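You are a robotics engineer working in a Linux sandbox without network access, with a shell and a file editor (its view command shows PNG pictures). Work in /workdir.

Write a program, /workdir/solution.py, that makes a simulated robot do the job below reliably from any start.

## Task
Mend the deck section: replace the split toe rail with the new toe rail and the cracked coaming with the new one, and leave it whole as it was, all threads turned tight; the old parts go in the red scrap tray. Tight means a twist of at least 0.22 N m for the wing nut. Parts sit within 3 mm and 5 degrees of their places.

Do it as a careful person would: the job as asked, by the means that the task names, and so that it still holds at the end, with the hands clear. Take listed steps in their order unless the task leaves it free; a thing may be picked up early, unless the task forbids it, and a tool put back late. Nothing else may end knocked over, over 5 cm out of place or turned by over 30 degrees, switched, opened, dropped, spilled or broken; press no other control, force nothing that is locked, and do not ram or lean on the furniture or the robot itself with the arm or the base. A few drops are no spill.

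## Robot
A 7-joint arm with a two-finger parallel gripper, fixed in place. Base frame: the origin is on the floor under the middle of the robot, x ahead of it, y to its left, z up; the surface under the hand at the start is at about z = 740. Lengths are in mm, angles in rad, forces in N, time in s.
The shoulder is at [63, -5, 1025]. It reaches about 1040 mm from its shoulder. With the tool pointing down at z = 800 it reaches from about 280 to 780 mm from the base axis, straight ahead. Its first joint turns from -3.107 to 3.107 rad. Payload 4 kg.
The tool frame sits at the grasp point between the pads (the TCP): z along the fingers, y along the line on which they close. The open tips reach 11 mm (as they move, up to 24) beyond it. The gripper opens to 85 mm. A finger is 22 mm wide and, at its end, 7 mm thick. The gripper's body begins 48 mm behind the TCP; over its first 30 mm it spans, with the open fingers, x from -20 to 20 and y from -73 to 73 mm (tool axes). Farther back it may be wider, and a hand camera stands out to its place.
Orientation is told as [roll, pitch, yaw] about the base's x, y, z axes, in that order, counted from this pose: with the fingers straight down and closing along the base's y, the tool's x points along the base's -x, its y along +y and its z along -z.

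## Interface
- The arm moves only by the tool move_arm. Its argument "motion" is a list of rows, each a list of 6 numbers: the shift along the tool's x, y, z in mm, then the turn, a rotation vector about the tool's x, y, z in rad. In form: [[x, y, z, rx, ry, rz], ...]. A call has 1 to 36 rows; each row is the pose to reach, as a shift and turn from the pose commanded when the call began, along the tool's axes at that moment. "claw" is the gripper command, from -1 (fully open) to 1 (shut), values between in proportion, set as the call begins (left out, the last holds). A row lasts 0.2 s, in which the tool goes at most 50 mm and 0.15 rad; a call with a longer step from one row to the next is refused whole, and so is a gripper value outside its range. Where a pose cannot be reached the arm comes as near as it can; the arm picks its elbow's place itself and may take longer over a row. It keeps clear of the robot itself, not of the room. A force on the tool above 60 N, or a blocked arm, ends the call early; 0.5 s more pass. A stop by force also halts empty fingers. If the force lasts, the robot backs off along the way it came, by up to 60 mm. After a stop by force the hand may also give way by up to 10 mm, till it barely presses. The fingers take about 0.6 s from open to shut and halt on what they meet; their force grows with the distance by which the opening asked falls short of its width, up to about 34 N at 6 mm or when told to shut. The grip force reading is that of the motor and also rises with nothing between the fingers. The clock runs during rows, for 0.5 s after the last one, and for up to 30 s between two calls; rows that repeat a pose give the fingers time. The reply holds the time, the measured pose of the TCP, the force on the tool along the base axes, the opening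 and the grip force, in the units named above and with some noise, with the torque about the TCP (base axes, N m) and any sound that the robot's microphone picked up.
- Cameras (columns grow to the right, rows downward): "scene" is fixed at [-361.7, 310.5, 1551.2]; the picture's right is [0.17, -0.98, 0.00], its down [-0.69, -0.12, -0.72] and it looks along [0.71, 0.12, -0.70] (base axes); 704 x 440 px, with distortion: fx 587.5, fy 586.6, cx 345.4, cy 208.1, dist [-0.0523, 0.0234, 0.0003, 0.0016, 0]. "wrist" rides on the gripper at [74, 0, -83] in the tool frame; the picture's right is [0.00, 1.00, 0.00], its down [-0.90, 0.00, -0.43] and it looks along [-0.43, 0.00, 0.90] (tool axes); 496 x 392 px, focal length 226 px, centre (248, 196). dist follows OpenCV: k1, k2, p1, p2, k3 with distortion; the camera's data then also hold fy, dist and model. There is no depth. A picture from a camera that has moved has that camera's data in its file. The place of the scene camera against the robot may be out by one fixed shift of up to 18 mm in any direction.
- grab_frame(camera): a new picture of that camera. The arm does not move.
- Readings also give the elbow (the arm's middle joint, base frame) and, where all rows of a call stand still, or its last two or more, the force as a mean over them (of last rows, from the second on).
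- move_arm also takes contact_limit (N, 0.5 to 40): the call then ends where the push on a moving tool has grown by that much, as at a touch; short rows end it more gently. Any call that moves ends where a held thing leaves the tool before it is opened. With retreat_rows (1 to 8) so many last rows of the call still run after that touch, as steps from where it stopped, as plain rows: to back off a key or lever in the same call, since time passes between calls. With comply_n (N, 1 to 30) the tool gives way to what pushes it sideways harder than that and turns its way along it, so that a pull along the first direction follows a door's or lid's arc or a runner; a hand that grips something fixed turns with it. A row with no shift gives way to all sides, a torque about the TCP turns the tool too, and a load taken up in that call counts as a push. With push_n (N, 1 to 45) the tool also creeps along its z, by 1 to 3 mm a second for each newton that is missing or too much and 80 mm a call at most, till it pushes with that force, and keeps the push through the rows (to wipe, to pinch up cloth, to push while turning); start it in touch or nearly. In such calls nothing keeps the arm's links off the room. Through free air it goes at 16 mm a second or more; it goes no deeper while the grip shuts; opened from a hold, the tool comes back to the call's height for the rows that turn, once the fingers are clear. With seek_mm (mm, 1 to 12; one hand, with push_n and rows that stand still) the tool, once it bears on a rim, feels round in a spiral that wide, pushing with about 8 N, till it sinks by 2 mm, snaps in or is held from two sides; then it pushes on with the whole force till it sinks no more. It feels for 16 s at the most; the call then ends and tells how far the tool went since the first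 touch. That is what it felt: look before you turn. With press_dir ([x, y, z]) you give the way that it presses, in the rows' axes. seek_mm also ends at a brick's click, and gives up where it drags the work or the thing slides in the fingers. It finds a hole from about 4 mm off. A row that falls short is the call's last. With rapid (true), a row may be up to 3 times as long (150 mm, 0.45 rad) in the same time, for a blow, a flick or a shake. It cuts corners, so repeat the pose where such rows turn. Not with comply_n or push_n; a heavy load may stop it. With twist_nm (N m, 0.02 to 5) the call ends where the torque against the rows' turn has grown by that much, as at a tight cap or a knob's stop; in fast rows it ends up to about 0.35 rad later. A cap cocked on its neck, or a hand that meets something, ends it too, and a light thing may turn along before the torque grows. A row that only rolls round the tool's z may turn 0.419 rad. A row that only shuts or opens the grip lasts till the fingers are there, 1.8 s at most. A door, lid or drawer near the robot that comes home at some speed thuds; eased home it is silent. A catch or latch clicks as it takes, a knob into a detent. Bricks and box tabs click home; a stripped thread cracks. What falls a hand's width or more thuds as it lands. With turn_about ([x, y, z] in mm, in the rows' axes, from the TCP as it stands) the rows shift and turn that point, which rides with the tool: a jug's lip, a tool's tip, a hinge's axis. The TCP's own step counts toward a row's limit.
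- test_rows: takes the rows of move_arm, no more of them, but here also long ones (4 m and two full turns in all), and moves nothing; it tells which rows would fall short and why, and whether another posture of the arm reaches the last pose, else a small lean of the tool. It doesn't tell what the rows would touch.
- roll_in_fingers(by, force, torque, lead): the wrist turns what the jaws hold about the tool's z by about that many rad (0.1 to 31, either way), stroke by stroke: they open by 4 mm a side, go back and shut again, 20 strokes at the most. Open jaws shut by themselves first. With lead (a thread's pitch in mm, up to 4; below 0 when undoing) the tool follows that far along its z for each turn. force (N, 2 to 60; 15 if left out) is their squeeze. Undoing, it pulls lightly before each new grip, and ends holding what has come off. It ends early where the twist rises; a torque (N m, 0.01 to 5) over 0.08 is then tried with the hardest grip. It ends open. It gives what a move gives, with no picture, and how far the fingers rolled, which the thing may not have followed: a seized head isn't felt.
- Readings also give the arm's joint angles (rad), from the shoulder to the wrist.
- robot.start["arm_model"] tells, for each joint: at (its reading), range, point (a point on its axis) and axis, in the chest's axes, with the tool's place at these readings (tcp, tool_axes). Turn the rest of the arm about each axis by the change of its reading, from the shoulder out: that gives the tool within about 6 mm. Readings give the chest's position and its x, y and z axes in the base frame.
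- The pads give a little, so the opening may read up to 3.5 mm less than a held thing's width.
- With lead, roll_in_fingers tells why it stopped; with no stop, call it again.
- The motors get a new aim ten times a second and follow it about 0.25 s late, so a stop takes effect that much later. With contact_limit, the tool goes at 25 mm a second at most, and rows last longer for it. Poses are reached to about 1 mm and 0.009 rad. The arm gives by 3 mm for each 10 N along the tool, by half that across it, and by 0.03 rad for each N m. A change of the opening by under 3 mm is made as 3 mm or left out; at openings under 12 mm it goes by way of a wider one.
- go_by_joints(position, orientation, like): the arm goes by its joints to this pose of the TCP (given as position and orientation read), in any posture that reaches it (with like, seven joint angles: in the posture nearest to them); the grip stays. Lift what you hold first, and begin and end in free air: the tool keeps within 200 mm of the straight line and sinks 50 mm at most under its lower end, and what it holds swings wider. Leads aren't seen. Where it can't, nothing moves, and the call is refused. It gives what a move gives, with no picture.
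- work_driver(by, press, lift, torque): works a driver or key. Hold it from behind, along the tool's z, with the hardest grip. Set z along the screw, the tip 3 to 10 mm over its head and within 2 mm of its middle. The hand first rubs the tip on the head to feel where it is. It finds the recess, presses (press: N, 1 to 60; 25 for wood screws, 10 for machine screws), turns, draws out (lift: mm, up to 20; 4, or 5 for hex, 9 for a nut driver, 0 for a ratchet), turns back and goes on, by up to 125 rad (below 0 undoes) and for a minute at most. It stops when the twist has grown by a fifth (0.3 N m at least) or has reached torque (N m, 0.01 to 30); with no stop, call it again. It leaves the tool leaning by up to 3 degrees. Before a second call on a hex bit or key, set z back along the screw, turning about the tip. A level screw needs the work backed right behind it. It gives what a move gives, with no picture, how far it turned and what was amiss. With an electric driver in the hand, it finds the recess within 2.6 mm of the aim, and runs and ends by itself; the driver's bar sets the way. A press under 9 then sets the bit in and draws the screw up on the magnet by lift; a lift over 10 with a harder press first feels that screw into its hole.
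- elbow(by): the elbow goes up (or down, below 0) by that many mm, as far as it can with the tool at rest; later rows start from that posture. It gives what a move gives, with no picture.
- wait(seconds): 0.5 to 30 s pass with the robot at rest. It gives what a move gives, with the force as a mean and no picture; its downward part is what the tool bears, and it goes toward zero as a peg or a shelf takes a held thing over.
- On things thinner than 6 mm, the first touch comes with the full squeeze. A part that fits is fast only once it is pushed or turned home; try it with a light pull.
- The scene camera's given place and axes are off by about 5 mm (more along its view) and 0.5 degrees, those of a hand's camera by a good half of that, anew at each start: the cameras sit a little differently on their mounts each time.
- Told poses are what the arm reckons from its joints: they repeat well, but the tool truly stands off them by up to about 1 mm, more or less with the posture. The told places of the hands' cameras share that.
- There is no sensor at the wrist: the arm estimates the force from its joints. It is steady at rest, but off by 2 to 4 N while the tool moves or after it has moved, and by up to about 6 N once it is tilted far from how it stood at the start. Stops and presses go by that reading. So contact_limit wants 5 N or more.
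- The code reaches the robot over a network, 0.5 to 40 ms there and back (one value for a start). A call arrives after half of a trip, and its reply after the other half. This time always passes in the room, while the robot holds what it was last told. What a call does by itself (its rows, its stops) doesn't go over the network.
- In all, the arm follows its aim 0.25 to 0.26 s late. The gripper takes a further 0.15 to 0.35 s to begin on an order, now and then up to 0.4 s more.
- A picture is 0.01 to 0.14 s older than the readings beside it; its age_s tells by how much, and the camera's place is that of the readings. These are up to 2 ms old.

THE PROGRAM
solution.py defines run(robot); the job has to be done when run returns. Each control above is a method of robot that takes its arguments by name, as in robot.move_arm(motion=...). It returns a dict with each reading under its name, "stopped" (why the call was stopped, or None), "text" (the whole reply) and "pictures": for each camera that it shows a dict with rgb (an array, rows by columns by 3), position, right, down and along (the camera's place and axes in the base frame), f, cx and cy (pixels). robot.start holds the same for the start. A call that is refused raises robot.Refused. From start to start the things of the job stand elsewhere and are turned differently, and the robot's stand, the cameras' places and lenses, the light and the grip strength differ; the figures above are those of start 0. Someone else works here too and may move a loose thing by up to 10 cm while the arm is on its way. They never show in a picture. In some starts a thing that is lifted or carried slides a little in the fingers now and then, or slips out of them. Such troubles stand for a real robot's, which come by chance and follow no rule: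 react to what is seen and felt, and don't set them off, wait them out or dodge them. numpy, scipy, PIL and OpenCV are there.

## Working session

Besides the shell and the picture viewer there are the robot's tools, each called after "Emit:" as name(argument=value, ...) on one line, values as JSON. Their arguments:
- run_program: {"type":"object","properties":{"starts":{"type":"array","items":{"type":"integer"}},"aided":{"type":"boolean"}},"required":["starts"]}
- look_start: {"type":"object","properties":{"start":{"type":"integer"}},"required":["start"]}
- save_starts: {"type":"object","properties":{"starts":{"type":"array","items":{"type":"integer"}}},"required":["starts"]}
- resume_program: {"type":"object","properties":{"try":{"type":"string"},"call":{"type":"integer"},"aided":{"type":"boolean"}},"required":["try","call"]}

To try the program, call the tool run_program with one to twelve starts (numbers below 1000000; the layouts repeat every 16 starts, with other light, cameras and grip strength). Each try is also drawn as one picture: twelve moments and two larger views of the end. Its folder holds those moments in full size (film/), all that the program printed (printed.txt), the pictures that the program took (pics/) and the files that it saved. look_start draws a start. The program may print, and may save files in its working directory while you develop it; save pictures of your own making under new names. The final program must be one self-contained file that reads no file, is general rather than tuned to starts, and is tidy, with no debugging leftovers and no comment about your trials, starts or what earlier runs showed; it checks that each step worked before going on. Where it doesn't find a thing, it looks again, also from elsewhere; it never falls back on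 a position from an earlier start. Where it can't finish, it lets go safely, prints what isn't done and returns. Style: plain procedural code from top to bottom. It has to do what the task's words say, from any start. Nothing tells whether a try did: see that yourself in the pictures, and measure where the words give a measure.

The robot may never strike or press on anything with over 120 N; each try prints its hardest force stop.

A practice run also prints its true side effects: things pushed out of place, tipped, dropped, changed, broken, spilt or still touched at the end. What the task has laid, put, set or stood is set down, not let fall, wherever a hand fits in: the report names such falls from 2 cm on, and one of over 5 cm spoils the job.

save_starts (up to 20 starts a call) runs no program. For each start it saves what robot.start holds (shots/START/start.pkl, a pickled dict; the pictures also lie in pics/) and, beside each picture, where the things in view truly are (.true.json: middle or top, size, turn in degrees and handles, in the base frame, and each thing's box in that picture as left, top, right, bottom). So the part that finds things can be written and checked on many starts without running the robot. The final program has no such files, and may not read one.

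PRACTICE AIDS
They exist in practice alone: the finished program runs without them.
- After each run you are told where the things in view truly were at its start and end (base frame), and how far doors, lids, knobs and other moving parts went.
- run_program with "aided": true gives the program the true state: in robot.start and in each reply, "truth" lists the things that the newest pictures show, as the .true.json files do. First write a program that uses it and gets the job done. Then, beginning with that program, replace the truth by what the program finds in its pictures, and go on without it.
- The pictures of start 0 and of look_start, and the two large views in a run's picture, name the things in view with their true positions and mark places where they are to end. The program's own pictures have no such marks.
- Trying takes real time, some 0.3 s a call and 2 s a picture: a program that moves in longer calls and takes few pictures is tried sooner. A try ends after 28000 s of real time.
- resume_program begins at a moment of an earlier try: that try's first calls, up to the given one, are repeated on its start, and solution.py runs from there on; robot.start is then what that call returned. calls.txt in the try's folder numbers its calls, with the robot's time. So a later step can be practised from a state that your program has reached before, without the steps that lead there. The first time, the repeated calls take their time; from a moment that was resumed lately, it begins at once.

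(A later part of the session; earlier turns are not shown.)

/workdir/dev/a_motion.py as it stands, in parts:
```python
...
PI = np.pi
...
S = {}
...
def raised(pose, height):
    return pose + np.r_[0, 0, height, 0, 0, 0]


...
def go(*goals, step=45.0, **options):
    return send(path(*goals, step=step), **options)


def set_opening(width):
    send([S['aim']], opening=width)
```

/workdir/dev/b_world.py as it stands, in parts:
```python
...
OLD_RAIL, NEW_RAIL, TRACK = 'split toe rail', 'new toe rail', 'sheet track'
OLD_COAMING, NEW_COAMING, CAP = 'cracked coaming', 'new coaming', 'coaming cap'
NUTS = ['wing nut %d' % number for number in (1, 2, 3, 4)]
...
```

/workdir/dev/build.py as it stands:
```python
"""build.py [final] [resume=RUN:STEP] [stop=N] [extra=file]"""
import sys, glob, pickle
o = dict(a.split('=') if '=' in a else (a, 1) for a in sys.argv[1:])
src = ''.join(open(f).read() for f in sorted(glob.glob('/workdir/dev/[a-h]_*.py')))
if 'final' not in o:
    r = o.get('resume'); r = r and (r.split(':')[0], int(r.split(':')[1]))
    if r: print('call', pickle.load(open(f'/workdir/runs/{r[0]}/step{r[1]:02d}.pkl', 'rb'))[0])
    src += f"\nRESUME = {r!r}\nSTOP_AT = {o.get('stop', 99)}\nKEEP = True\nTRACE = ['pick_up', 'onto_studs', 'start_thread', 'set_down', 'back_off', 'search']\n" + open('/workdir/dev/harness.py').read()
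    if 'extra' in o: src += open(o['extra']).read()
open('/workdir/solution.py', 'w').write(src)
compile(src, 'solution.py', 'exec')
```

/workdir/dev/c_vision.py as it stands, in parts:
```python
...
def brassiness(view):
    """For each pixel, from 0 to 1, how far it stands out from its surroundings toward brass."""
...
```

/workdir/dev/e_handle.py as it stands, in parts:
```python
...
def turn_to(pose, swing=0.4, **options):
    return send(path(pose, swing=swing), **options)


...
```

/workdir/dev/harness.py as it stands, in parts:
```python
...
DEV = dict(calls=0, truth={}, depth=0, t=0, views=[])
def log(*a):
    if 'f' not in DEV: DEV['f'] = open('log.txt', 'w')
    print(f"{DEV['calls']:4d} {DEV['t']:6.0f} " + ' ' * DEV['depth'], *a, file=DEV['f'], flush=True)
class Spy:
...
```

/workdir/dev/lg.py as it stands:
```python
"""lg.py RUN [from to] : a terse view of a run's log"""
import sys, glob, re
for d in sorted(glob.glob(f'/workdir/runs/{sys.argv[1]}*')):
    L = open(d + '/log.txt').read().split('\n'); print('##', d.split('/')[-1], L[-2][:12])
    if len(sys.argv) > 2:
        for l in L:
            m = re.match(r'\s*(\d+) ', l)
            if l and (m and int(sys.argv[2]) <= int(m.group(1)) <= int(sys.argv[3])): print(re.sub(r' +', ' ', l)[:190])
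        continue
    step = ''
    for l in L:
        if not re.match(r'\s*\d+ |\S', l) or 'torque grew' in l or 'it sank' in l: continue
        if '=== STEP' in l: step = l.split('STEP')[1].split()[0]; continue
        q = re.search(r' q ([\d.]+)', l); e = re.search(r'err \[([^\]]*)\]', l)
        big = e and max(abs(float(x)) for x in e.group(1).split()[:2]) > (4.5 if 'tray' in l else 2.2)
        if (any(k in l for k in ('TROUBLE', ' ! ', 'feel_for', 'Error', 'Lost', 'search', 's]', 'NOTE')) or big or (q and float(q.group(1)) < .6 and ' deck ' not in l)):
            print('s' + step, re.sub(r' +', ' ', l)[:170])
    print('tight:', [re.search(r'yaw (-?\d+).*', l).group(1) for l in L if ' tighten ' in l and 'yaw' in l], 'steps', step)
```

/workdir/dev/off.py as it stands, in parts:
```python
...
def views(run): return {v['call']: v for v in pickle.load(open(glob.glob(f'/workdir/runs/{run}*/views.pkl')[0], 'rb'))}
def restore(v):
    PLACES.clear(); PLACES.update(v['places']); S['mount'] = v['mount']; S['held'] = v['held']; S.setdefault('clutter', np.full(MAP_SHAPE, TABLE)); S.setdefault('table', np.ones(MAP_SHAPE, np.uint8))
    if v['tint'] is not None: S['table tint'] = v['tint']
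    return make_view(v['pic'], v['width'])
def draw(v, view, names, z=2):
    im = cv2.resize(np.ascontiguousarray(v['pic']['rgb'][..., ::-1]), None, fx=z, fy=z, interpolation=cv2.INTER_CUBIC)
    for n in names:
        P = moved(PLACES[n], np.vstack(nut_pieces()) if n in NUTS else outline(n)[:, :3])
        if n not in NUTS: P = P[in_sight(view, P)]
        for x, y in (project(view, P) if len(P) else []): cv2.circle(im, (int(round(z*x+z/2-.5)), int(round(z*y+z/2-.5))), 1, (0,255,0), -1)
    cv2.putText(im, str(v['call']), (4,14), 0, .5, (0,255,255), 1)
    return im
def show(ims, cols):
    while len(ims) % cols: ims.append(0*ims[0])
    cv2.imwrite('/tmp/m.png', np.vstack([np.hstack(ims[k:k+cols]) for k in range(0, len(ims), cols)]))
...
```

Emit:
run_program(starts=[0,2,3,5,6,7], aided=true)

```text
start 0: the program ran to its end; ended at 1400 s after 787 calls; force stops 0; side effects: none; picture: runs/019_start0/film.png
truly, at the start (base frame, mm): new toe rail middle [205.0, 627.0, 759.0], turned 49.0 degrees; sheet track middle [295.0, 366.0, 825.0], turned -45.0 degrees; new coaming middle [156.0, 725.0, 782.0], turned 32.0 degrees; coaming cap middle [373.0, 443.0, 872.0], turned -45.0 degrees; wing nut middle [224.0, 436.0, 840.0], turned -45.0 degrees; wing nut middle [366.0, 295.0, 840.0], turned -45.0 degrees; wing nut middle [302.0, 514.0, 888.0], turned -45.0 degrees; wing nut middle [443.0, 373.0, 888.0], turned -45.0 degrees; split toe rail middle [295.0, 366.0, 801.0], turned -45.0 degrees; cracked coaming middle [373.0, 443.0, 824.0], turned -45.0 degrees; red scrap tray top [583.0, 209.0, 744.0], turned -45.0 degrees; red scrap tray middle [583.0, 209.0, 757.0], turned -45.0 degrees
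truly, at the end (base frame, mm): new toe rail middle [295.0, 366.0, 801.0], turned 135.0 degrees; sheet track middle [296.0, 366.0, 825.0], turned -45.0 degrees; new coaming middle [372.0, 444.0, 824.0], turned -45.0 degrees; coaming cap middle [373.0, 444.0, 872.0], turned -45.0 degrees; wing nut middle [224.0, 436.0, 840.0], turned 85.0 degrees; wing nut middle [366.0, 295.0, 840.0], turned 82.0 degrees; wing nut middle [302.0, 514.0, 888.0], turned 95.0 degrees; wing nut middle [443.0, 373.0, 888.0], turned 102.0 degrees; split toe rail middle [559.0, 234.0, 763.0], turned -135.0 degrees; cracked coaming middle [609.0, 183.0, 786.0], turned -135.0 degrees; red scrap tray top [583.0, 209.0, 744.0], turned -45.0 degrees; red scrap tray middle [583.0, 209.0, 757.0], turned -45.0 degrees
the coaming cap slipped out of the fingers

start 2: the program ran to its end; ended at 1173 s after 657 calls; force stops 0; side effects: edge nut is still touched; picture: runs/019_start2/film.png
truly, at the start (base frame, mm): new toe rail middle [270.0, 567.0, 759.0], turned -160.0 degrees; sheet track middle [401.0, 330.0, 825.0], turned -45.0 degrees; new coaming middle [159.0, 674.0, 782.0], turned 36.0 degrees; coaming cap middle [479.0, 408.0, 872.0], turned -45.0 degrees; wing nut middle [330.0, 401.0, 840.0], turned -45.0 degrees; wing nut middle [472.0, 260.0, 840.0], turned -45.0 degrees; wing nut middle [408.0, 479.0, 888.0], turned -45.0 degrees; wing nut middle [549.0, 337.0, 888.0], turned -45.0 degrees; split toe rail middle [401.0, 330.0, 801.0], turned -45.0 degrees; cracked coaming middle [479.0, 408.0, 824.0], turned -45.0 degrees; red scrap tray top [689.0, 173.0, 744.0], turned -45.0 degrees
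truly, at the end (base frame, mm): new toe rail middle [401.0, 330.0, 801.0], turned 135.0 degrees; sheet track middle [402.0, 330.0, 825.0], turned -45.0 degrees; new coaming middle [478.0, 409.0, 824.0], turned -45.0 degrees; coaming cap middle [478.0, 408.0, 872.0], turned -45.0 degrees; wing nut middle [330.0, 401.0, 840.0], turned 89.0 degrees; wing nut middle [472.0, 260.0, 840.0], turned 92.0 degrees; wing nut middle [347.0, 658.0, 751.0], turned 113.0 degrees; wing nut middle [549.0, 337.0, 895.0], turned -35.0 degrees; split toe rail middle [665.0, 199.0, 763.0], turned -135.0 degrees; red scrap tray middle [689.0, 173.0, 757.0], turned -45.0 degrees; leaflet middle [783.0, 565.0, 873.0], turned -43.0 degrees
CRASH answer
Refused: row 1 steps farther than a row can; nothing moved

start 3: the program ran to its end; ended at 1448 s after 812 calls; force stops 0; side effects: none; picture: runs/019_start3/film.png
truly, at the start (base frame, mm): new toe rail middle [260.0, 457.0, 759.0], turned 37.0 degrees; sheet track middle [401.0, 260.0, 825.0], turned -45.0 degrees; new coaming middle [136.0, 624.0, 782.0], turned 57.0 degrees; coaming cap middle [479.0, 337.0, 872.0], turned -45.0 degrees; wing nut middle [330.0, 330.0, 840.0], turned -45.0 degrees; wing nut middle [472.0, 189.0, 840.0], turned -45.0 degrees; wing nut middle [408.0, 408.0, 888.0], turned -45.0 degrees; wing nut middle [549.0, 267.0, 888.0], turned -45.0 degrees; split toe rail middle [401.0, 260.0, 801.0], turned -45.0 degrees; cracked coaming middle [479.0, 337.0, 824.0], turned -45.0 degrees; red scrap tray top [689.0, 103.0, 744.0], turned -45.0 degrees
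truly, at the end (base frame, mm): new toe rail middle [401.0, 260.0, 801.0], turned -45.0 degrees; sheet track middle [401.0, 260.0, 825.0], turned -45.0 degrees; new coaming middle [479.0, 337.0, 824.0], turned 135.0 degrees; coaming cap middle [479.0, 338.0, 872.0], turned -45.0 degrees; wing nut middle [330.0, 330.0, 840.0], turned -95.0 degrees; wing nut middle [472.0, 189.0, 840.0], turned -102.0 degrees; wing nut middle [408.0, 408.0, 888.0], turned 94.0 degrees; wing nut middle [549.0, 267.0, 888.0], turned 93.0 degrees; split toe rail middle [664.0, 129.0, 763.0], turned 45.0 degrees; cracked coaming middle [715.0, 77.0, 786.0], turned 45.0 degrees; red scrap tray top [689.0, 103.0, 744.0], turned -45.0 degrees
the sheet track is not where it was

start 5: the program ran to its end; ended at 1496 s after 813 calls; force stops 0; side effects: none; picture: runs/019_start5/film.png
truly, at the start (base frame, mm): new toe rail middle [254.0, 566.0, 759.0], turned 43.0 degrees; sheet track middle [401.0, 330.0, 825.0], turned -45.0 degrees; new coaming middle [195.0, 698.0, 782.0], turned 78.0 degrees; coaming cap middle [479.0, 408.0, 872.0], turned -45.0 degrees; wing nut middle [330.0, 401.0, 840.0], turned -45.0 degrees; wing nut middle [472.0, 260.0, 840.0], turned -45.0 degrees; wing nut middle [408.0, 479.0, 888.0], turned -45.0 degrees; wing nut middle [549.0, 337.0, 888.0], turned -45.0 degrees; split toe rail middle [401.0, 330.0, 801.0], turned -45.0 degrees; cracked coaming middle [479.0, 408.0, 824.0], turned -45.0 degrees; red scrap tray top [689.0, 173.0, 744.0], turned -45.0 degrees
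truly, at the end (base frame, mm): new toe rail middle [401.0, 331.0, 801.0], turned -45.0 degrees; sheet track middle [402.0, 331.0, 825.0], turned -45.0 degrees; new coaming middle [480.0, 408.0, 824.0], turned 135.0 degrees; coaming cap middle [478.0, 409.0, 872.0], turned -45.0 degrees; wing nut middle [330.0, 401.0, 840.0], turned -89.0 degrees; wing nut middle [472.0, 260.0, 840.0], turned 89.0 degrees; wing nut middle [408.0, 479.0, 888.0], turned -97.0 degrees; wing nut middle [549.0, 337.0, 888.0], turned -88.0 degrees; split toe rail middle [665.0, 198.0, 763.0], turned -135.0 degrees; cracked coaming middle [715.0, 147.0, 786.0], turned -135.0 degrees; red scrap tray top [689.0, 173.0, 744.0], turned -45.0 degrees

start 6: the program ran to its end; ended at 191 s after 100 calls; force stops 0; side effects: none; picture: runs/019_start6/film.png
truly, at the start (base frame, mm): new toe rail middle [247.0, 580.0, 759.0], turned 31.0 degrees; sheet track middle [401.0, 330.0, 825.0], turned -45.0 degrees; new coaming middle [274.0, 756.0, 782.0], turned 50.0 degrees; coaming cap middle [479.0, 408.0, 872.0], turned -45.0 degrees; wing nut middle [330.0, 401.0, 840.0], turned -45.0 degrees; wing nut middle [472.0, 260.0, 840.0], turned -45.0 degrees; wing nut middle [408.0, 479.0, 888.0], turned -45.0 degrees; wing nut middle [549.0, 337.0, 888.0], turned -45.0 degrees; split toe rail middle [401.0, 330.0, 801.0], turned -45.0 degrees; cracked coaming middle [479.0, 408.0, 824.0], turned -45.0 degrees; red scrap tray top [689.0, 173.0, 744.0], turned -45.0 degrees
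truly, at the end (base frame, mm): new toe rail middle [247.0, 580.0, 759.0], turned 31.0 degrees; sheet track middle [401.0, 330.0, 825.0], turned -45.0 degrees; new coaming middle [274.0, 756.0, 782.0], turned 50.0 degrees; coaming cap middle [479.0, 408.0, 872.0], turned -45.0 degrees; wing nut middle [330.0, 401.0, 840.0], turned -45.0 degrees; wing nut middle [673.0, 349.0, 751.0], turned 112.0 degrees; wing nut middle [408.0, 479.0, 888.0], turned -45.0 degrees; wing nut middle [549.0, 337.0, 888.0], turned -45.0 degrees; split toe rail middle [401.0, 330.0, 801.0], turned -45.0 degrees; cracked coaming middle [479.0, 408.0, 824.0], turned -45.0 degrees; red scrap tray top [689.0, 173.0, 744.0], turned -45.0 degrees; red scrap tray middle [689.0, 173.0, 757.0], turned -45.0 degrees; leaflet middle [662.0, 676.0, 873.0], turned -66.0 degrees
CRASH  locate
    raise Lost('the %s was not found' % name)
<run_path>.Lost: the wing nut 1 was not found

start 7: the program ran to its end; ended at 185 s after 100 calls; force stops 0; side effects: none; picture: runs/019_start7/film.png
truly, at the start (base frame, mm): new toe rail middle [358.0, 515.0, 759.0], turned 23.0 degrees; sheet track middle [472.0, 260.0, 825.0], turned -45.0 degrees; new coaming middle [208.0, 603.0, 782.0], turned -156.0 degrees; coaming cap middle [549.0, 337.0, 872.0], turned -45.0 degrees; wing nut middle [401.0, 330.0, 840.0], turned -45.0 degrees; wing nut middle [542.0, 189.0, 840.0], turned -45.0 degrees; wing nut middle [479.0, 408.0, 888.0], turned -45.0 degrees; wing nut middle [620.0, 267.0, 888.0], turned -45.0 degrees; split toe rail middle [472.0, 260.0, 801.0], turned -45.0 degrees; cracked coaming middle [549.0, 337.0, 824.0], turned -45.0 degrees; red scrap tray top [760.0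, 103.0, 744.0], turned -45.0 degrees
truly, at the end (base frame, mm): new toe rail middle [358.0, 515.0, 759.0], turned 23.0 degrees; sheet track middle [472.0, 260.0, 825.0], turned -45.0 degrees; new coaming middle [208.0, 603.0, 782.0], turned -156.0 degrees; coaming cap middle [549.0, 337.0, 872.0], turned -45.0 degrees; wing nut middle [401.0, 330.0, 840.0], turned -45.0 degrees; wing nut middle [693.0, 337.0, 751.0], turned 112.0 degrees; wing nut middle [479.0, 408.0, 888.0], turned -45.0 degrees; wing nut middle [620.0, 267.0, 888.0], turned -45.0 degrees; split toe rail middle [472.0, 260.0, 801.0], turned -45.0 degrees; cracked coaming middle [549.0, 337.0, 824.0], turned -45.0 degrees; red scrap tray top [760.0, 103.0, 744.0], turned -45.0 degrees; red scrap tray middle [760.0, 103.0, 757.0], turned -45.0 degrees; leaflet middle [822.0, 542.0, 873.0], turned -63.0 degrees
CRASH  locate
    raise Lost('the %s was not found' % name)
<run_path>.Lost: the wing nut 1 was not found
```

```bash
cd /workdir; python dev/lg.py 019 | awk '!(/fit (sheet|coaming|new|split|cracked)/ && seen[$2]++>=2)' | cut -c1-165
```

```text
## 019_start0  786   1398 
s10  547 978 ! move_arm stopped in row 1: the held thing left the tool; the commanded pose is [366.2, 449.7, 931.5] w 16.0 []
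s10  547 978 TROUBLE pick_up the coaming cap slipped out of the fingers
s11  598 1039 fit scrap tray q 0.58 at [316. 36.2 -3.5] yaw -180 up 1.00 err [-1.7 -0. 0.5] 0.3 tilt 0 
s12  621 0 fit new coaming q 1.00 at [-350.5 100.2 37. ] yaw 78 up 1.00 err [ 2.7 -0.8 -4. ] 0.6 tilt 1 
s12  624 0 fit new coaming q 0.96 at [ 0.3 52.3 196.7] yaw 0 up 1.00 err [ 2.8 -0.5 -3.4] -0.0 tilt 1 
s12  626 1075 lower new coaming short -0.3 w 24.0 at [ 1.1 52.6 163.9] yaw 0 up 1.00 err [ 2.9 0.5 -3.1] -0.0 tilt 1 
s12  627 1080 lower new coaming short 1.7 w 24.0 at [ 1.8 52.9 60. ] yaw -0 up 1.00 err [ 2.9 0.1 -3. ] -0.1 tilt 0 
tight: ['-77', '-73', '-58', '-65'] steps 15
## 019_start2 
s  31 0 fit new coaming q 0.29 at [-413.6 22.4 21. ] yaw 81 up 1.00 err [10.5 1. 0. ] -0.2 tilt 0 
s  31 0 fit new coaming q 1.00 at [ 1.1 54.6 63. ] yaw 1 up 1.00 err [416.2 33.6 42. ] -80.0 tilt 0 
s11  571 0 fit cracked coaming q 0.57 at [-7.1 53.4 63. ] yaw -0 up 1.00 err [-6.6 0.6 0. ] -0.4 tilt 0 
s12  604 0 fit new coaming q 1.00 at [-414.4 17.7 37.9] yaw 81 up 1.00 err [ 3.4 0.2 -3.1] -0.1 tilt 0 
s14  648 1159 feel_for_holes wing nut 3 at [100.4 53.1 137.2] yaw -0 up 1.00 err [1.2 1. 2.2] 1.8 tilt 0 
s14  653 1167 NOTE fell short [550.1 337.1 911.9 0. 0. -0.8] [544.7 340.6 905.3 -0. 0. -0.8] [ 0.2 1. -1.1 1.1 0.8 1.4 1.3] [0.4, 3.4, 2.4]
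s14  655 1171 NOTE fell short [550.1 337.1 911.2 0. 0. -3.9] [555.1 334.4 904.9 -0. 0. -3.6] [ 0.9 0.9 0.8 1.1 -0.6 1.3 -0.7] [13.1, 5.2, -4.0]
tight: ['-66', '-70'] steps 14
## 019_start3  811   1446 
s2  188 0 fit sheet track q 0.93 at [ 1.8 -55.9 100.6] yaw 0 up 1.00 err [ 2.3 1. -1.4] 0.2 tilt 0 
s2  191 0 fit sheet track q 0.21 at [ -11.3 -146. 11.9] yaw 0 up 1.00 err [-9.6 1.5 -2.9] 0.1 tilt 2 
s2  191 0 fit sheet track q 0.00 at [ 11.7 -146.5 13.6] yaw 0 up 1.00 err [13.5 0.9 -1.4] 0.1 tilt 2 
s3  205 0 fit split toe rail q 1.00 at [ 1.9 -56.4 40. ] yaw 0 up 1.00 err [2.3 0.5 0. ] 0.1 tilt 0 
s5  253 0 fit sheet track q 0.21 at [ 3.3 -140.6 -16. ] yaw 0 up 1.00 err [-67.7 0.5 0. ] 0.1 tilt 0 
s5  253 0 fit sheet track q 0.00 at [ -0. -57. 64.] yaw 0 up 1.00 err [-71. 84.1 80. ] -0.0 tilt 0 
s5  253 0 TROUBLE pick_up the sheet track is not where it was
s7  360 601 feel_for_holes wing nut 2 at [-98.9 -56.6 87.2] yaw 0 up 1.00 err [1.2 1. 0.2] 0.2 tilt 0 
s12  645 0 fit new coaming q 1.00 at [-445.2 16. 39.1] yaw 102 up 1.00 err [ 3.2 -0. -1.8] 0.5 tilt 0 
tight: ['-81', '-74', '-65', '-64'] steps 15
## 019_start5  812   1494 
s2  209 0 fit sheet track q 0.00 at [ -32. -146. 13.5] yaw -0 up 1.00 err [-12.2 0.1 -2.5] -0.2 tilt 0 
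s2  209 0 fit sheet track q 0.36 at [ -9.4 -146.1 12.8] yaw -0 up 1.00 err [10.3 0. -3.3] -0.1 tilt 0 
s5  277 0 fit sheet track q 0.56 at [ -30.7 -145.5 0.5] yaw 0 up 1.00 err [-9.6 0.6 -3.4] -0.1 tilt 0 
s5  277 0 fit sheet track q 0.36 at [ -10.3 -145.5 1.6] yaw -0 up 1.00 err [10.8 0.6 -2.6] -0.1 tilt 0 
s10  591 0 fit coaming cap q 1.00 at [ 1.6 52.8 111. ] yaw 0 up 1.00 err [2.4 0.1 0. ] 0.0 tilt 0 
s10  597 0 fit coaming cap q 1.00 at [ 0.8 52.6 151.1] yaw -0 up 1.00 err [2.3 0.6 0.1] -0.1 tilt 0 
s13  668 0 fit coaming cap q 1.00 at [ 0. 148.3 5.6] yaw -0 up 1.00 err [2.4 0.8 0.6] -0.1 tilt 0 
s13  673 1202 lower coaming cap short -0.6 w 30.0 at [ 0.3 53.4 127.6] yaw -0 up 1.00 err [2.5 0.6 0.6] -0.1 tilt 0 
s13  674 1204 lower coaming cap short 5.0 w 30.0 at [ 0.5 53.1 111.6] yaw -0 up 1.00 err [2.7 0.3 0.6] -0.1 tilt 0 
tight: ['-70', '-68', '-67', '-76'] steps 15
## 019_start6 
s  25 0 fit scrap tray q 0.99 at [316. 38. -3.5] yaw -180 up 1.00 err [-0.1 -4.8 0.5] 0.4 tilt 0 
s0  100 0 fit_nut wing nut 1 q 0.34 at [182.4 144.6 -10.5] yaw -2 up 1.00 err [ 1.7 -3.4 -0.5] 21.7 tilt 0 
s0 <run_path>.Lost: the wing nut 1 was not found
tight: [] steps 0
## 019_start7 
s0  100 0 fit_nut wing nut 1 q 0.00 at [101.6 143.2 -10.5] yaw 44 up 1.00 err [-6.9 -8.7 -0.5] 66.7 tilt 0 
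s0 <run_path>.Lost: the wing nut 1 was not found
tight: [] steps 0
```

```bash
cd /workdir && cat > /tmp/t.py <<'EOF'
exec(open('/workdir/dev/off.py').read())
ims=[]
for r,c,n in (('019_start6',100,NUTS[0]),('019_start7',100,NUTS[0]),('018',612,CAP),('019_start2',31,NEW_COAMING),('019_start3',191,TRACK),('019_start5',277,TRACK)):
    V=views(r); v=V[c]; view=restore(v); ims.append(draw(v,view,[n],z=1))
    if n in NUTS: ims[-1][:130,:165]=cv2.resize(np.uint8(255*brassiness(view)),(165,130))[...,None]
show(ims,3)
EOF
python /tmp/t.py; python dev/lg.py 019_start2 636 660;  python dev/lg.py 018 600 620 | grep -v 'q 0.00'
```

```text
## 019_start2 
 636 0 fit_nut wing nut 3 q 0.71 at [ 48.1 -144.5 -10.5] yaw -22 up 1.00 err [-0.9 1.2 -0.5] -1.4 tilt 0 
 636 0 > pick_up wing nut 3
 636 0 plan_grasp wing nut 3 shift [ 0. 0. 16.] lean 0.00 open 41.0 twist 1.3 1.8 
 640 0 fit_nut wing nut 3 q 0.79 at [ 49.4 -145. -10.5] yaw -21 up 1.00 err [ 0.5 1.2 -0.5] -0.4 tilt 0 
 644 1133 > start_thread wing nut 3
 647 1141 lower wing nut 3 short 13.0 w 15.8 touch at [ 99.7 54. 143.3] yaw 0 up 1.00 err [ 1.2 -0.2 0.3] 0.1 tilt 1 
 648 1159 feel_for_holes wing nut 3 at [100.4 53.1 137.2] yaw -0 up 1.00 err [1.2 1. 2.2] 1.8 tilt 0 
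 653 1167 NOTE fell short [550.1 337.1 911.9 0. 0. -0.8] [544.7 340.6 905.3 -0. 0. -0.8] [ 0.2 1. -1.1 1.1 0.8 1.4 1.3] [0.4, 3.4, 2.4]
 655 1171 NOTE fell short [550.1 337.1 911.2 0. 0. -3.9] [555.1 334.4 904.9 -0. 0. -3.6] [ 0.9 0.9 0.8 1.1 -0.6 1.3 -0.7] [13.1, 5.2, -4.0]
 657 1173 Traceback (most recent call last):
## 018_start4  756   1437 
 600 0 fit coaming cap q 1.00 at [-359.9 4.1 5.8] yaw 0 up 1.00 err [-0.7 -0.3 0.9] 0.4 tilt 0 
 600 0 > onto_studs coaming cap
 603 0 fit coaming cap q 0.89 at [ -0.9 53.7 167.3] yaw 0 up 1.00 err [0.1 0.8 6.3] 0.3 tilt 0 
 605 1118 lower coaming cap short 0.4 w 30.0 at [ 0.7 53.1 128.1] yaw -0 up 1.00 err [-0.1 0.2 6.1] 0.0 tilt 3 
 606 1120 lower coaming cap short 10.5 w 30.0 touch at [ 0.2 52.9 116.2] yaw -0 up 1.00 err [ 0.2 -0.7 5.2] 0.0 tilt 0 
 607 1122 lower coaming cap short 10.2 w 30.0 touch at [ 0.3 52.9 116.2] yaw -0 up 1.00 err [ 0.3 -0.7 5.2] 0.0 tilt 0 
 608 1123 lower coaming cap short 10.2 w 30.0 touch at [ 0.3 52.9 116.2] yaw -0 up 1.00 err [ 0.3 -0.7 5.2] 0.0 tilt 0 
 612 0 fit coaming cap q 0.72 at [ -0.3 53.2 160.4] yaw 0 up 1.00 err [-0.2 -0.4 3.4] 0.1 tilt 0 
 612 0 fit coaming cap q 0.71 at [ 1.3 53.9 161.5] yaw -0 up 1.00 err [1. 0.3 4.5] 0.0 tilt 0 
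 612 0 fit coaming cap q 1.00 at [ -0.5 53. 160.8] yaw -0 up 1.00 err [-0.4 -0.7 3.9] -0.0 tilt 0 
 614 1130 lower coaming cap short -0.7 w 30.0 at [ -0.1 53.1 127.4] yaw 0 up 1.00 err [-0.2 -0.4 4.4] 0.1 tilt 4 
 615 1132 NOTE fell short [473. 484.1 882.3 0. 0.1 -0.8] [473.1 484.8 889.8 0. 0.1 -0.8] [ 0.5 1.1 -0.9 0.9 0.7 1.4 1.2] [-0.7, 0.1, 12.2]
 615 1132 lower coaming cap short 7.5 w 30.0 touch at [ -0.4 53.6 114.2] yaw 0 up 1.00 err [-0.5 -0. 3.2] 0.1 tilt 0 
 616 1133 NOTE fell short [473.1 484.8 881.6 0. 0.1 -0.8] [473.2 484.7 889.6 0. 0.1 -0.8] [ 0.5 1.1 -0.9 0.9 0.7 1.4 1.2] [-2.4, -2.9, 23.2]
 616 1133 lower coaming cap short 8.0 w 30.0 touch at [ -0.3 53.6 114. ] yaw -0 up 1.00 err [-0.4 0.1 3. ] 0.0 tilt 0 
 617 1134 lower coaming cap short 1.8 w 30.0 at [ -0.3 54.1 107.8] yaw -0 up 1.00 err [-0.4 0.4 -3.2] -0.0 tilt 0 
 619 1137 NOTE fell short [473.2 484.7 909. 0. 0.1 -0.8] [473.2 484.3 892.9 0. 0.1 -0.8] [ 0.5 1.1 -0.9 0.9 0.7 1.4 1.2] [0.0, 0.6, -0.4]
 619 1137 === STEP 14 fit_nut_on wing nut 3
```

View /tmp/m.png

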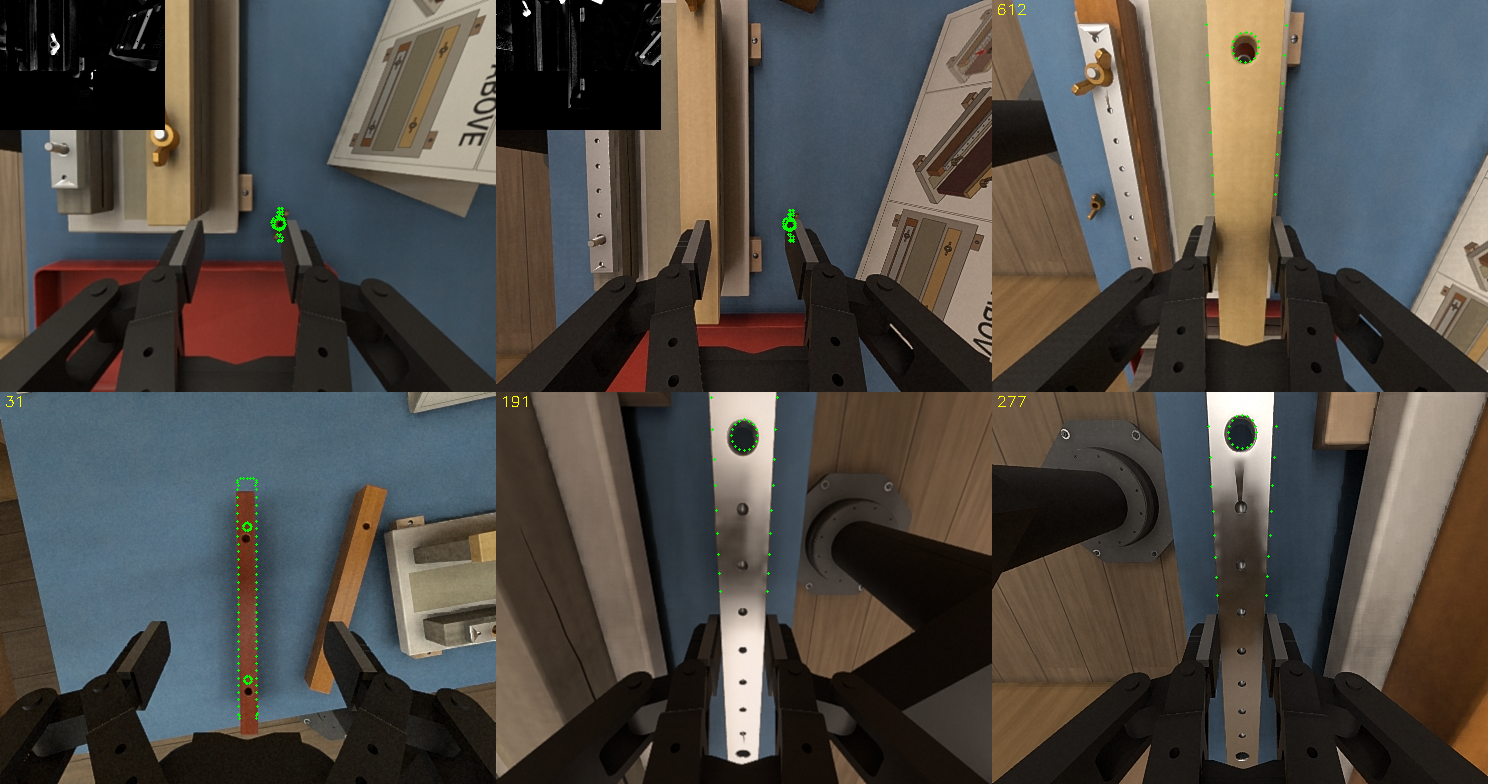

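```bash
cd /workdir && cat > /tmp/x.py <<'EOF'

_ga = Spy.__getattr__
def ga(self, k):
    f = _ga(self, k)
    def call(**kw):
        r = f(**kw)
        if 647 <= DEV['calls'] <= 653 or DEV.get('v'):
            t = r['text'].split('\n')
            log('TXT', kw.get('motion', [[0]])[-1] and np.array(kw.get('motion', [[0]])[-1]), S['aim'], r['position'], r['force'], r['gripper_width'], [l[:420] for l in t if not re.match(r'(t|position|orientation|force|ft_torque|gripper_width|grip_force|joint|elbow|chest)\b', l)])
        return r
    return call
import re
Spy.__getattr__ = ga
def tighten(nut):
    set_opening(50); turn_to(S['aim'] + np.r_[0,0,0,0,0,PI]); go(raised(S['aim'], 60))
    DEV['v'] = 1
    r = S['robot']
    r.move_arm(motion=[[0,0,-40.*i,0,0,0] for i in range(1,9)])
    r.move_arm(motion=[[0,0,0,0,0,0]])
    r.move_arm(motion=[[0,0,20.,0,0,0]])
    raise SystemExit
EOF
python dev/build.py resume=019_start2:14 extra=/tmp/x.py
```

```text
call 633
```

Emit:
resume_program(try="019_start2", call=633, aided=true)

```text
start 2: the program ran to its end; ended at 1157 s after 23 calls; force stops 0; side effects: none; picture: runs/020_start2/film.png
truly, at the start (base frame, mm): new toe rail middle [270.0, 567.0, 759.0], turned -160.0 degrees; sheet track middle [401.0, 330.0, 825.0], turned -45.0 degrees; new coaming middle [159.0, 674.0, 782.0], turned 36.0 degrees; coaming cap middle [479.0, 408.0, 872.0], turned -45.0 degrees; wing nut middle [330.0, 401.0, 840.0], turned -45.0 degrees; wing nut middle [472.0, 260.0, 840.0], turned -45.0 degrees; wing nut middle [408.0, 479.0, 888.0], turned -45.0 degrees; wing nut middle [549.0, 337.0, 888.0], turned -45.0 degrees; split toe rail middle [401.0, 330.0, 801.0], turned -45.0 degrees; cracked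 coaming middle [479.0, 408.0, 824.0], turned -45.0 degrees; red scrap tray top [689.0, 173.0, 744.0], turned -45.0 degrees
truly, at the end (base frame, mm): new toe rail middle [401.0, 330.0, 801.0], turned 135.0 degrees; sheet track middle [402.0, 330.0, 825.0], turned -45.0 degrees; new coaming middle [478.0, 409.0, 824.0], turned -45.0 degrees; coaming cap middle [478.0, 408.0, 872.0], turned -45.0 degrees; wing nut middle [330.0, 401.0, 840.0], turned 89.0 degrees; wing nut middle [472.0, 260.0, 840.0], turned 92.0 degrees; wing nut middle [347.0, 658.0, 751.0], turned 113.0 degrees; wing nut middle [549.0, 337.0, 895.0], turned 136.0 degrees; split toe rail middle [665.0, 199.0, 763.0], turned -135.0 degrees; cracked coaming middle [713.0, 149.0, 786.0], turned -135.0 degrees; red scrap tray top [689.0, 173.0, 744.0], turned -45.0 degrees; red scrap tray middle [689.0, 173.0, 757.0], turned -45.0 degrees; leaflet middle [783.0, 565.0, 873.0], turned -43.0 degrees
```

```bash
cd /workdir && grep -h 'TXT\|lower\|feel' runs/020*/log.txt | sed 's/  */ /g' | cut -c1-700
```

```text
 647 1142 TXT [ 0. 0. 24.6 0. 0. 0. ] [550. 337.2 932.2 0. 0. -0.8] [550.2, 336.8, 911.8] [0.2, 1.9, 8.0] 15.8 ["joints allow a turn about the tool's z of: [5.236, -1.92]"]
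 647 1142 lower wing nut 3 short 4.2 w 15.8 at [100.4 52.8 135.1] yaw 0 up 1.00 err [1.1 0.7 0.1] -0.9 tilt 0 
 648 1145 TXT [0. 0. 0.6 0. 0. 3.1] [550. 337.2 907.6 0. 0. -0.8] [549.9, 337.5, 911.5] [-2.8, 1.4, 9.1] 15.8 ["joints allow a turn about the tool's z of: [2.269, -4.887]"]
 649 1146 TXT [ 0. 0. -2.5 0. 0. 0. ] [550. 337.2 907. 0. 0. -3.9] [549.9, 337.5, 911.6] [-1.4, 2.7, 5.0] 15.8 ["joints allow a turn about the tool's z of: [2.269, -4.887]"]
 650 1146 TXT [0. 0. 2.5 0. 0. 0. ] [550. 337.2 909.5 0. 0. -3.9] [549.9, 337.5, 911.5] [-2.0, 2.6, 8.0] 15.8 ["joints allow a turn about the tool's z of: [2.269, -4.887]"]
 651 1148 TXT [0. 0. 0. 0. 0. 0.] [550. 337.2 907. 0. 0. -3.9] [549.9, 337.5, 911.6] [-0.6, 1.9, 1.8] 50.8 ['mean force: [-0.59, 1.94, 1.83]', "joints allow a turn about the tool's z of: [2.269, -4.887]"]
 652 1151 TXT [ 0. 0. 0. -0. -0. -3.1] [550. 337.2 907. 0. 0. -3.9] [550.1, 336.6, 907.0] [-0.3, 2.6, 0.6] 50.8 ["joints allow a turn about the tool's z of: [5.236, -1.92]"]
 653 1152 TXT [ 0. 0. -60. 0. 0. 0.] [550. 337.2 907. 0. 0. -0.8] [550.0, 337.1, 967.3] [-0.5, 2.1, 0.5] 50.8 ["joints allow a turn about the tool's z of: [4.887, -1.92]"]
 654 1155 TXT [ 0. 0. -320. 0. 0. 0.] [550. 337.2 967. 0. 0. -0.8] [550.0, 336.7, 1139.5] [-1.8, 1.7, -0.8] 50.8 ['out of reach, approached as far as the arm can: row 5 (row 5: joint 6 at its end (1 is at the shoulder); short by 28.0 mm and 0.0 rad)', "joints allow a turn about the tool's z of: [4.887, -1.396]"]
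 655 1156 TXT [0 0 0 0 0 0] [550. 337.2 967. 0. 0. -0.8] [550.0, 336.7, 1139.4] [-1.6, 1.6, -0.7] 50.8 ['mean force: [-1.66, 1.58, -0.75]', "joints allow a turn about the tool's z of: [4.887, -1.396]"]
 656 1157 TXT [ 0. 0. 20. 0. 0. 0.] [550. 337.2 967. 0. 0. -0.8] [549.9, 336.8, 1120.1] [-0.8, 1.5, 1.8] 50.8 ["joints allow a turn about the tool's z of: [4.887, -1.396]"]
```

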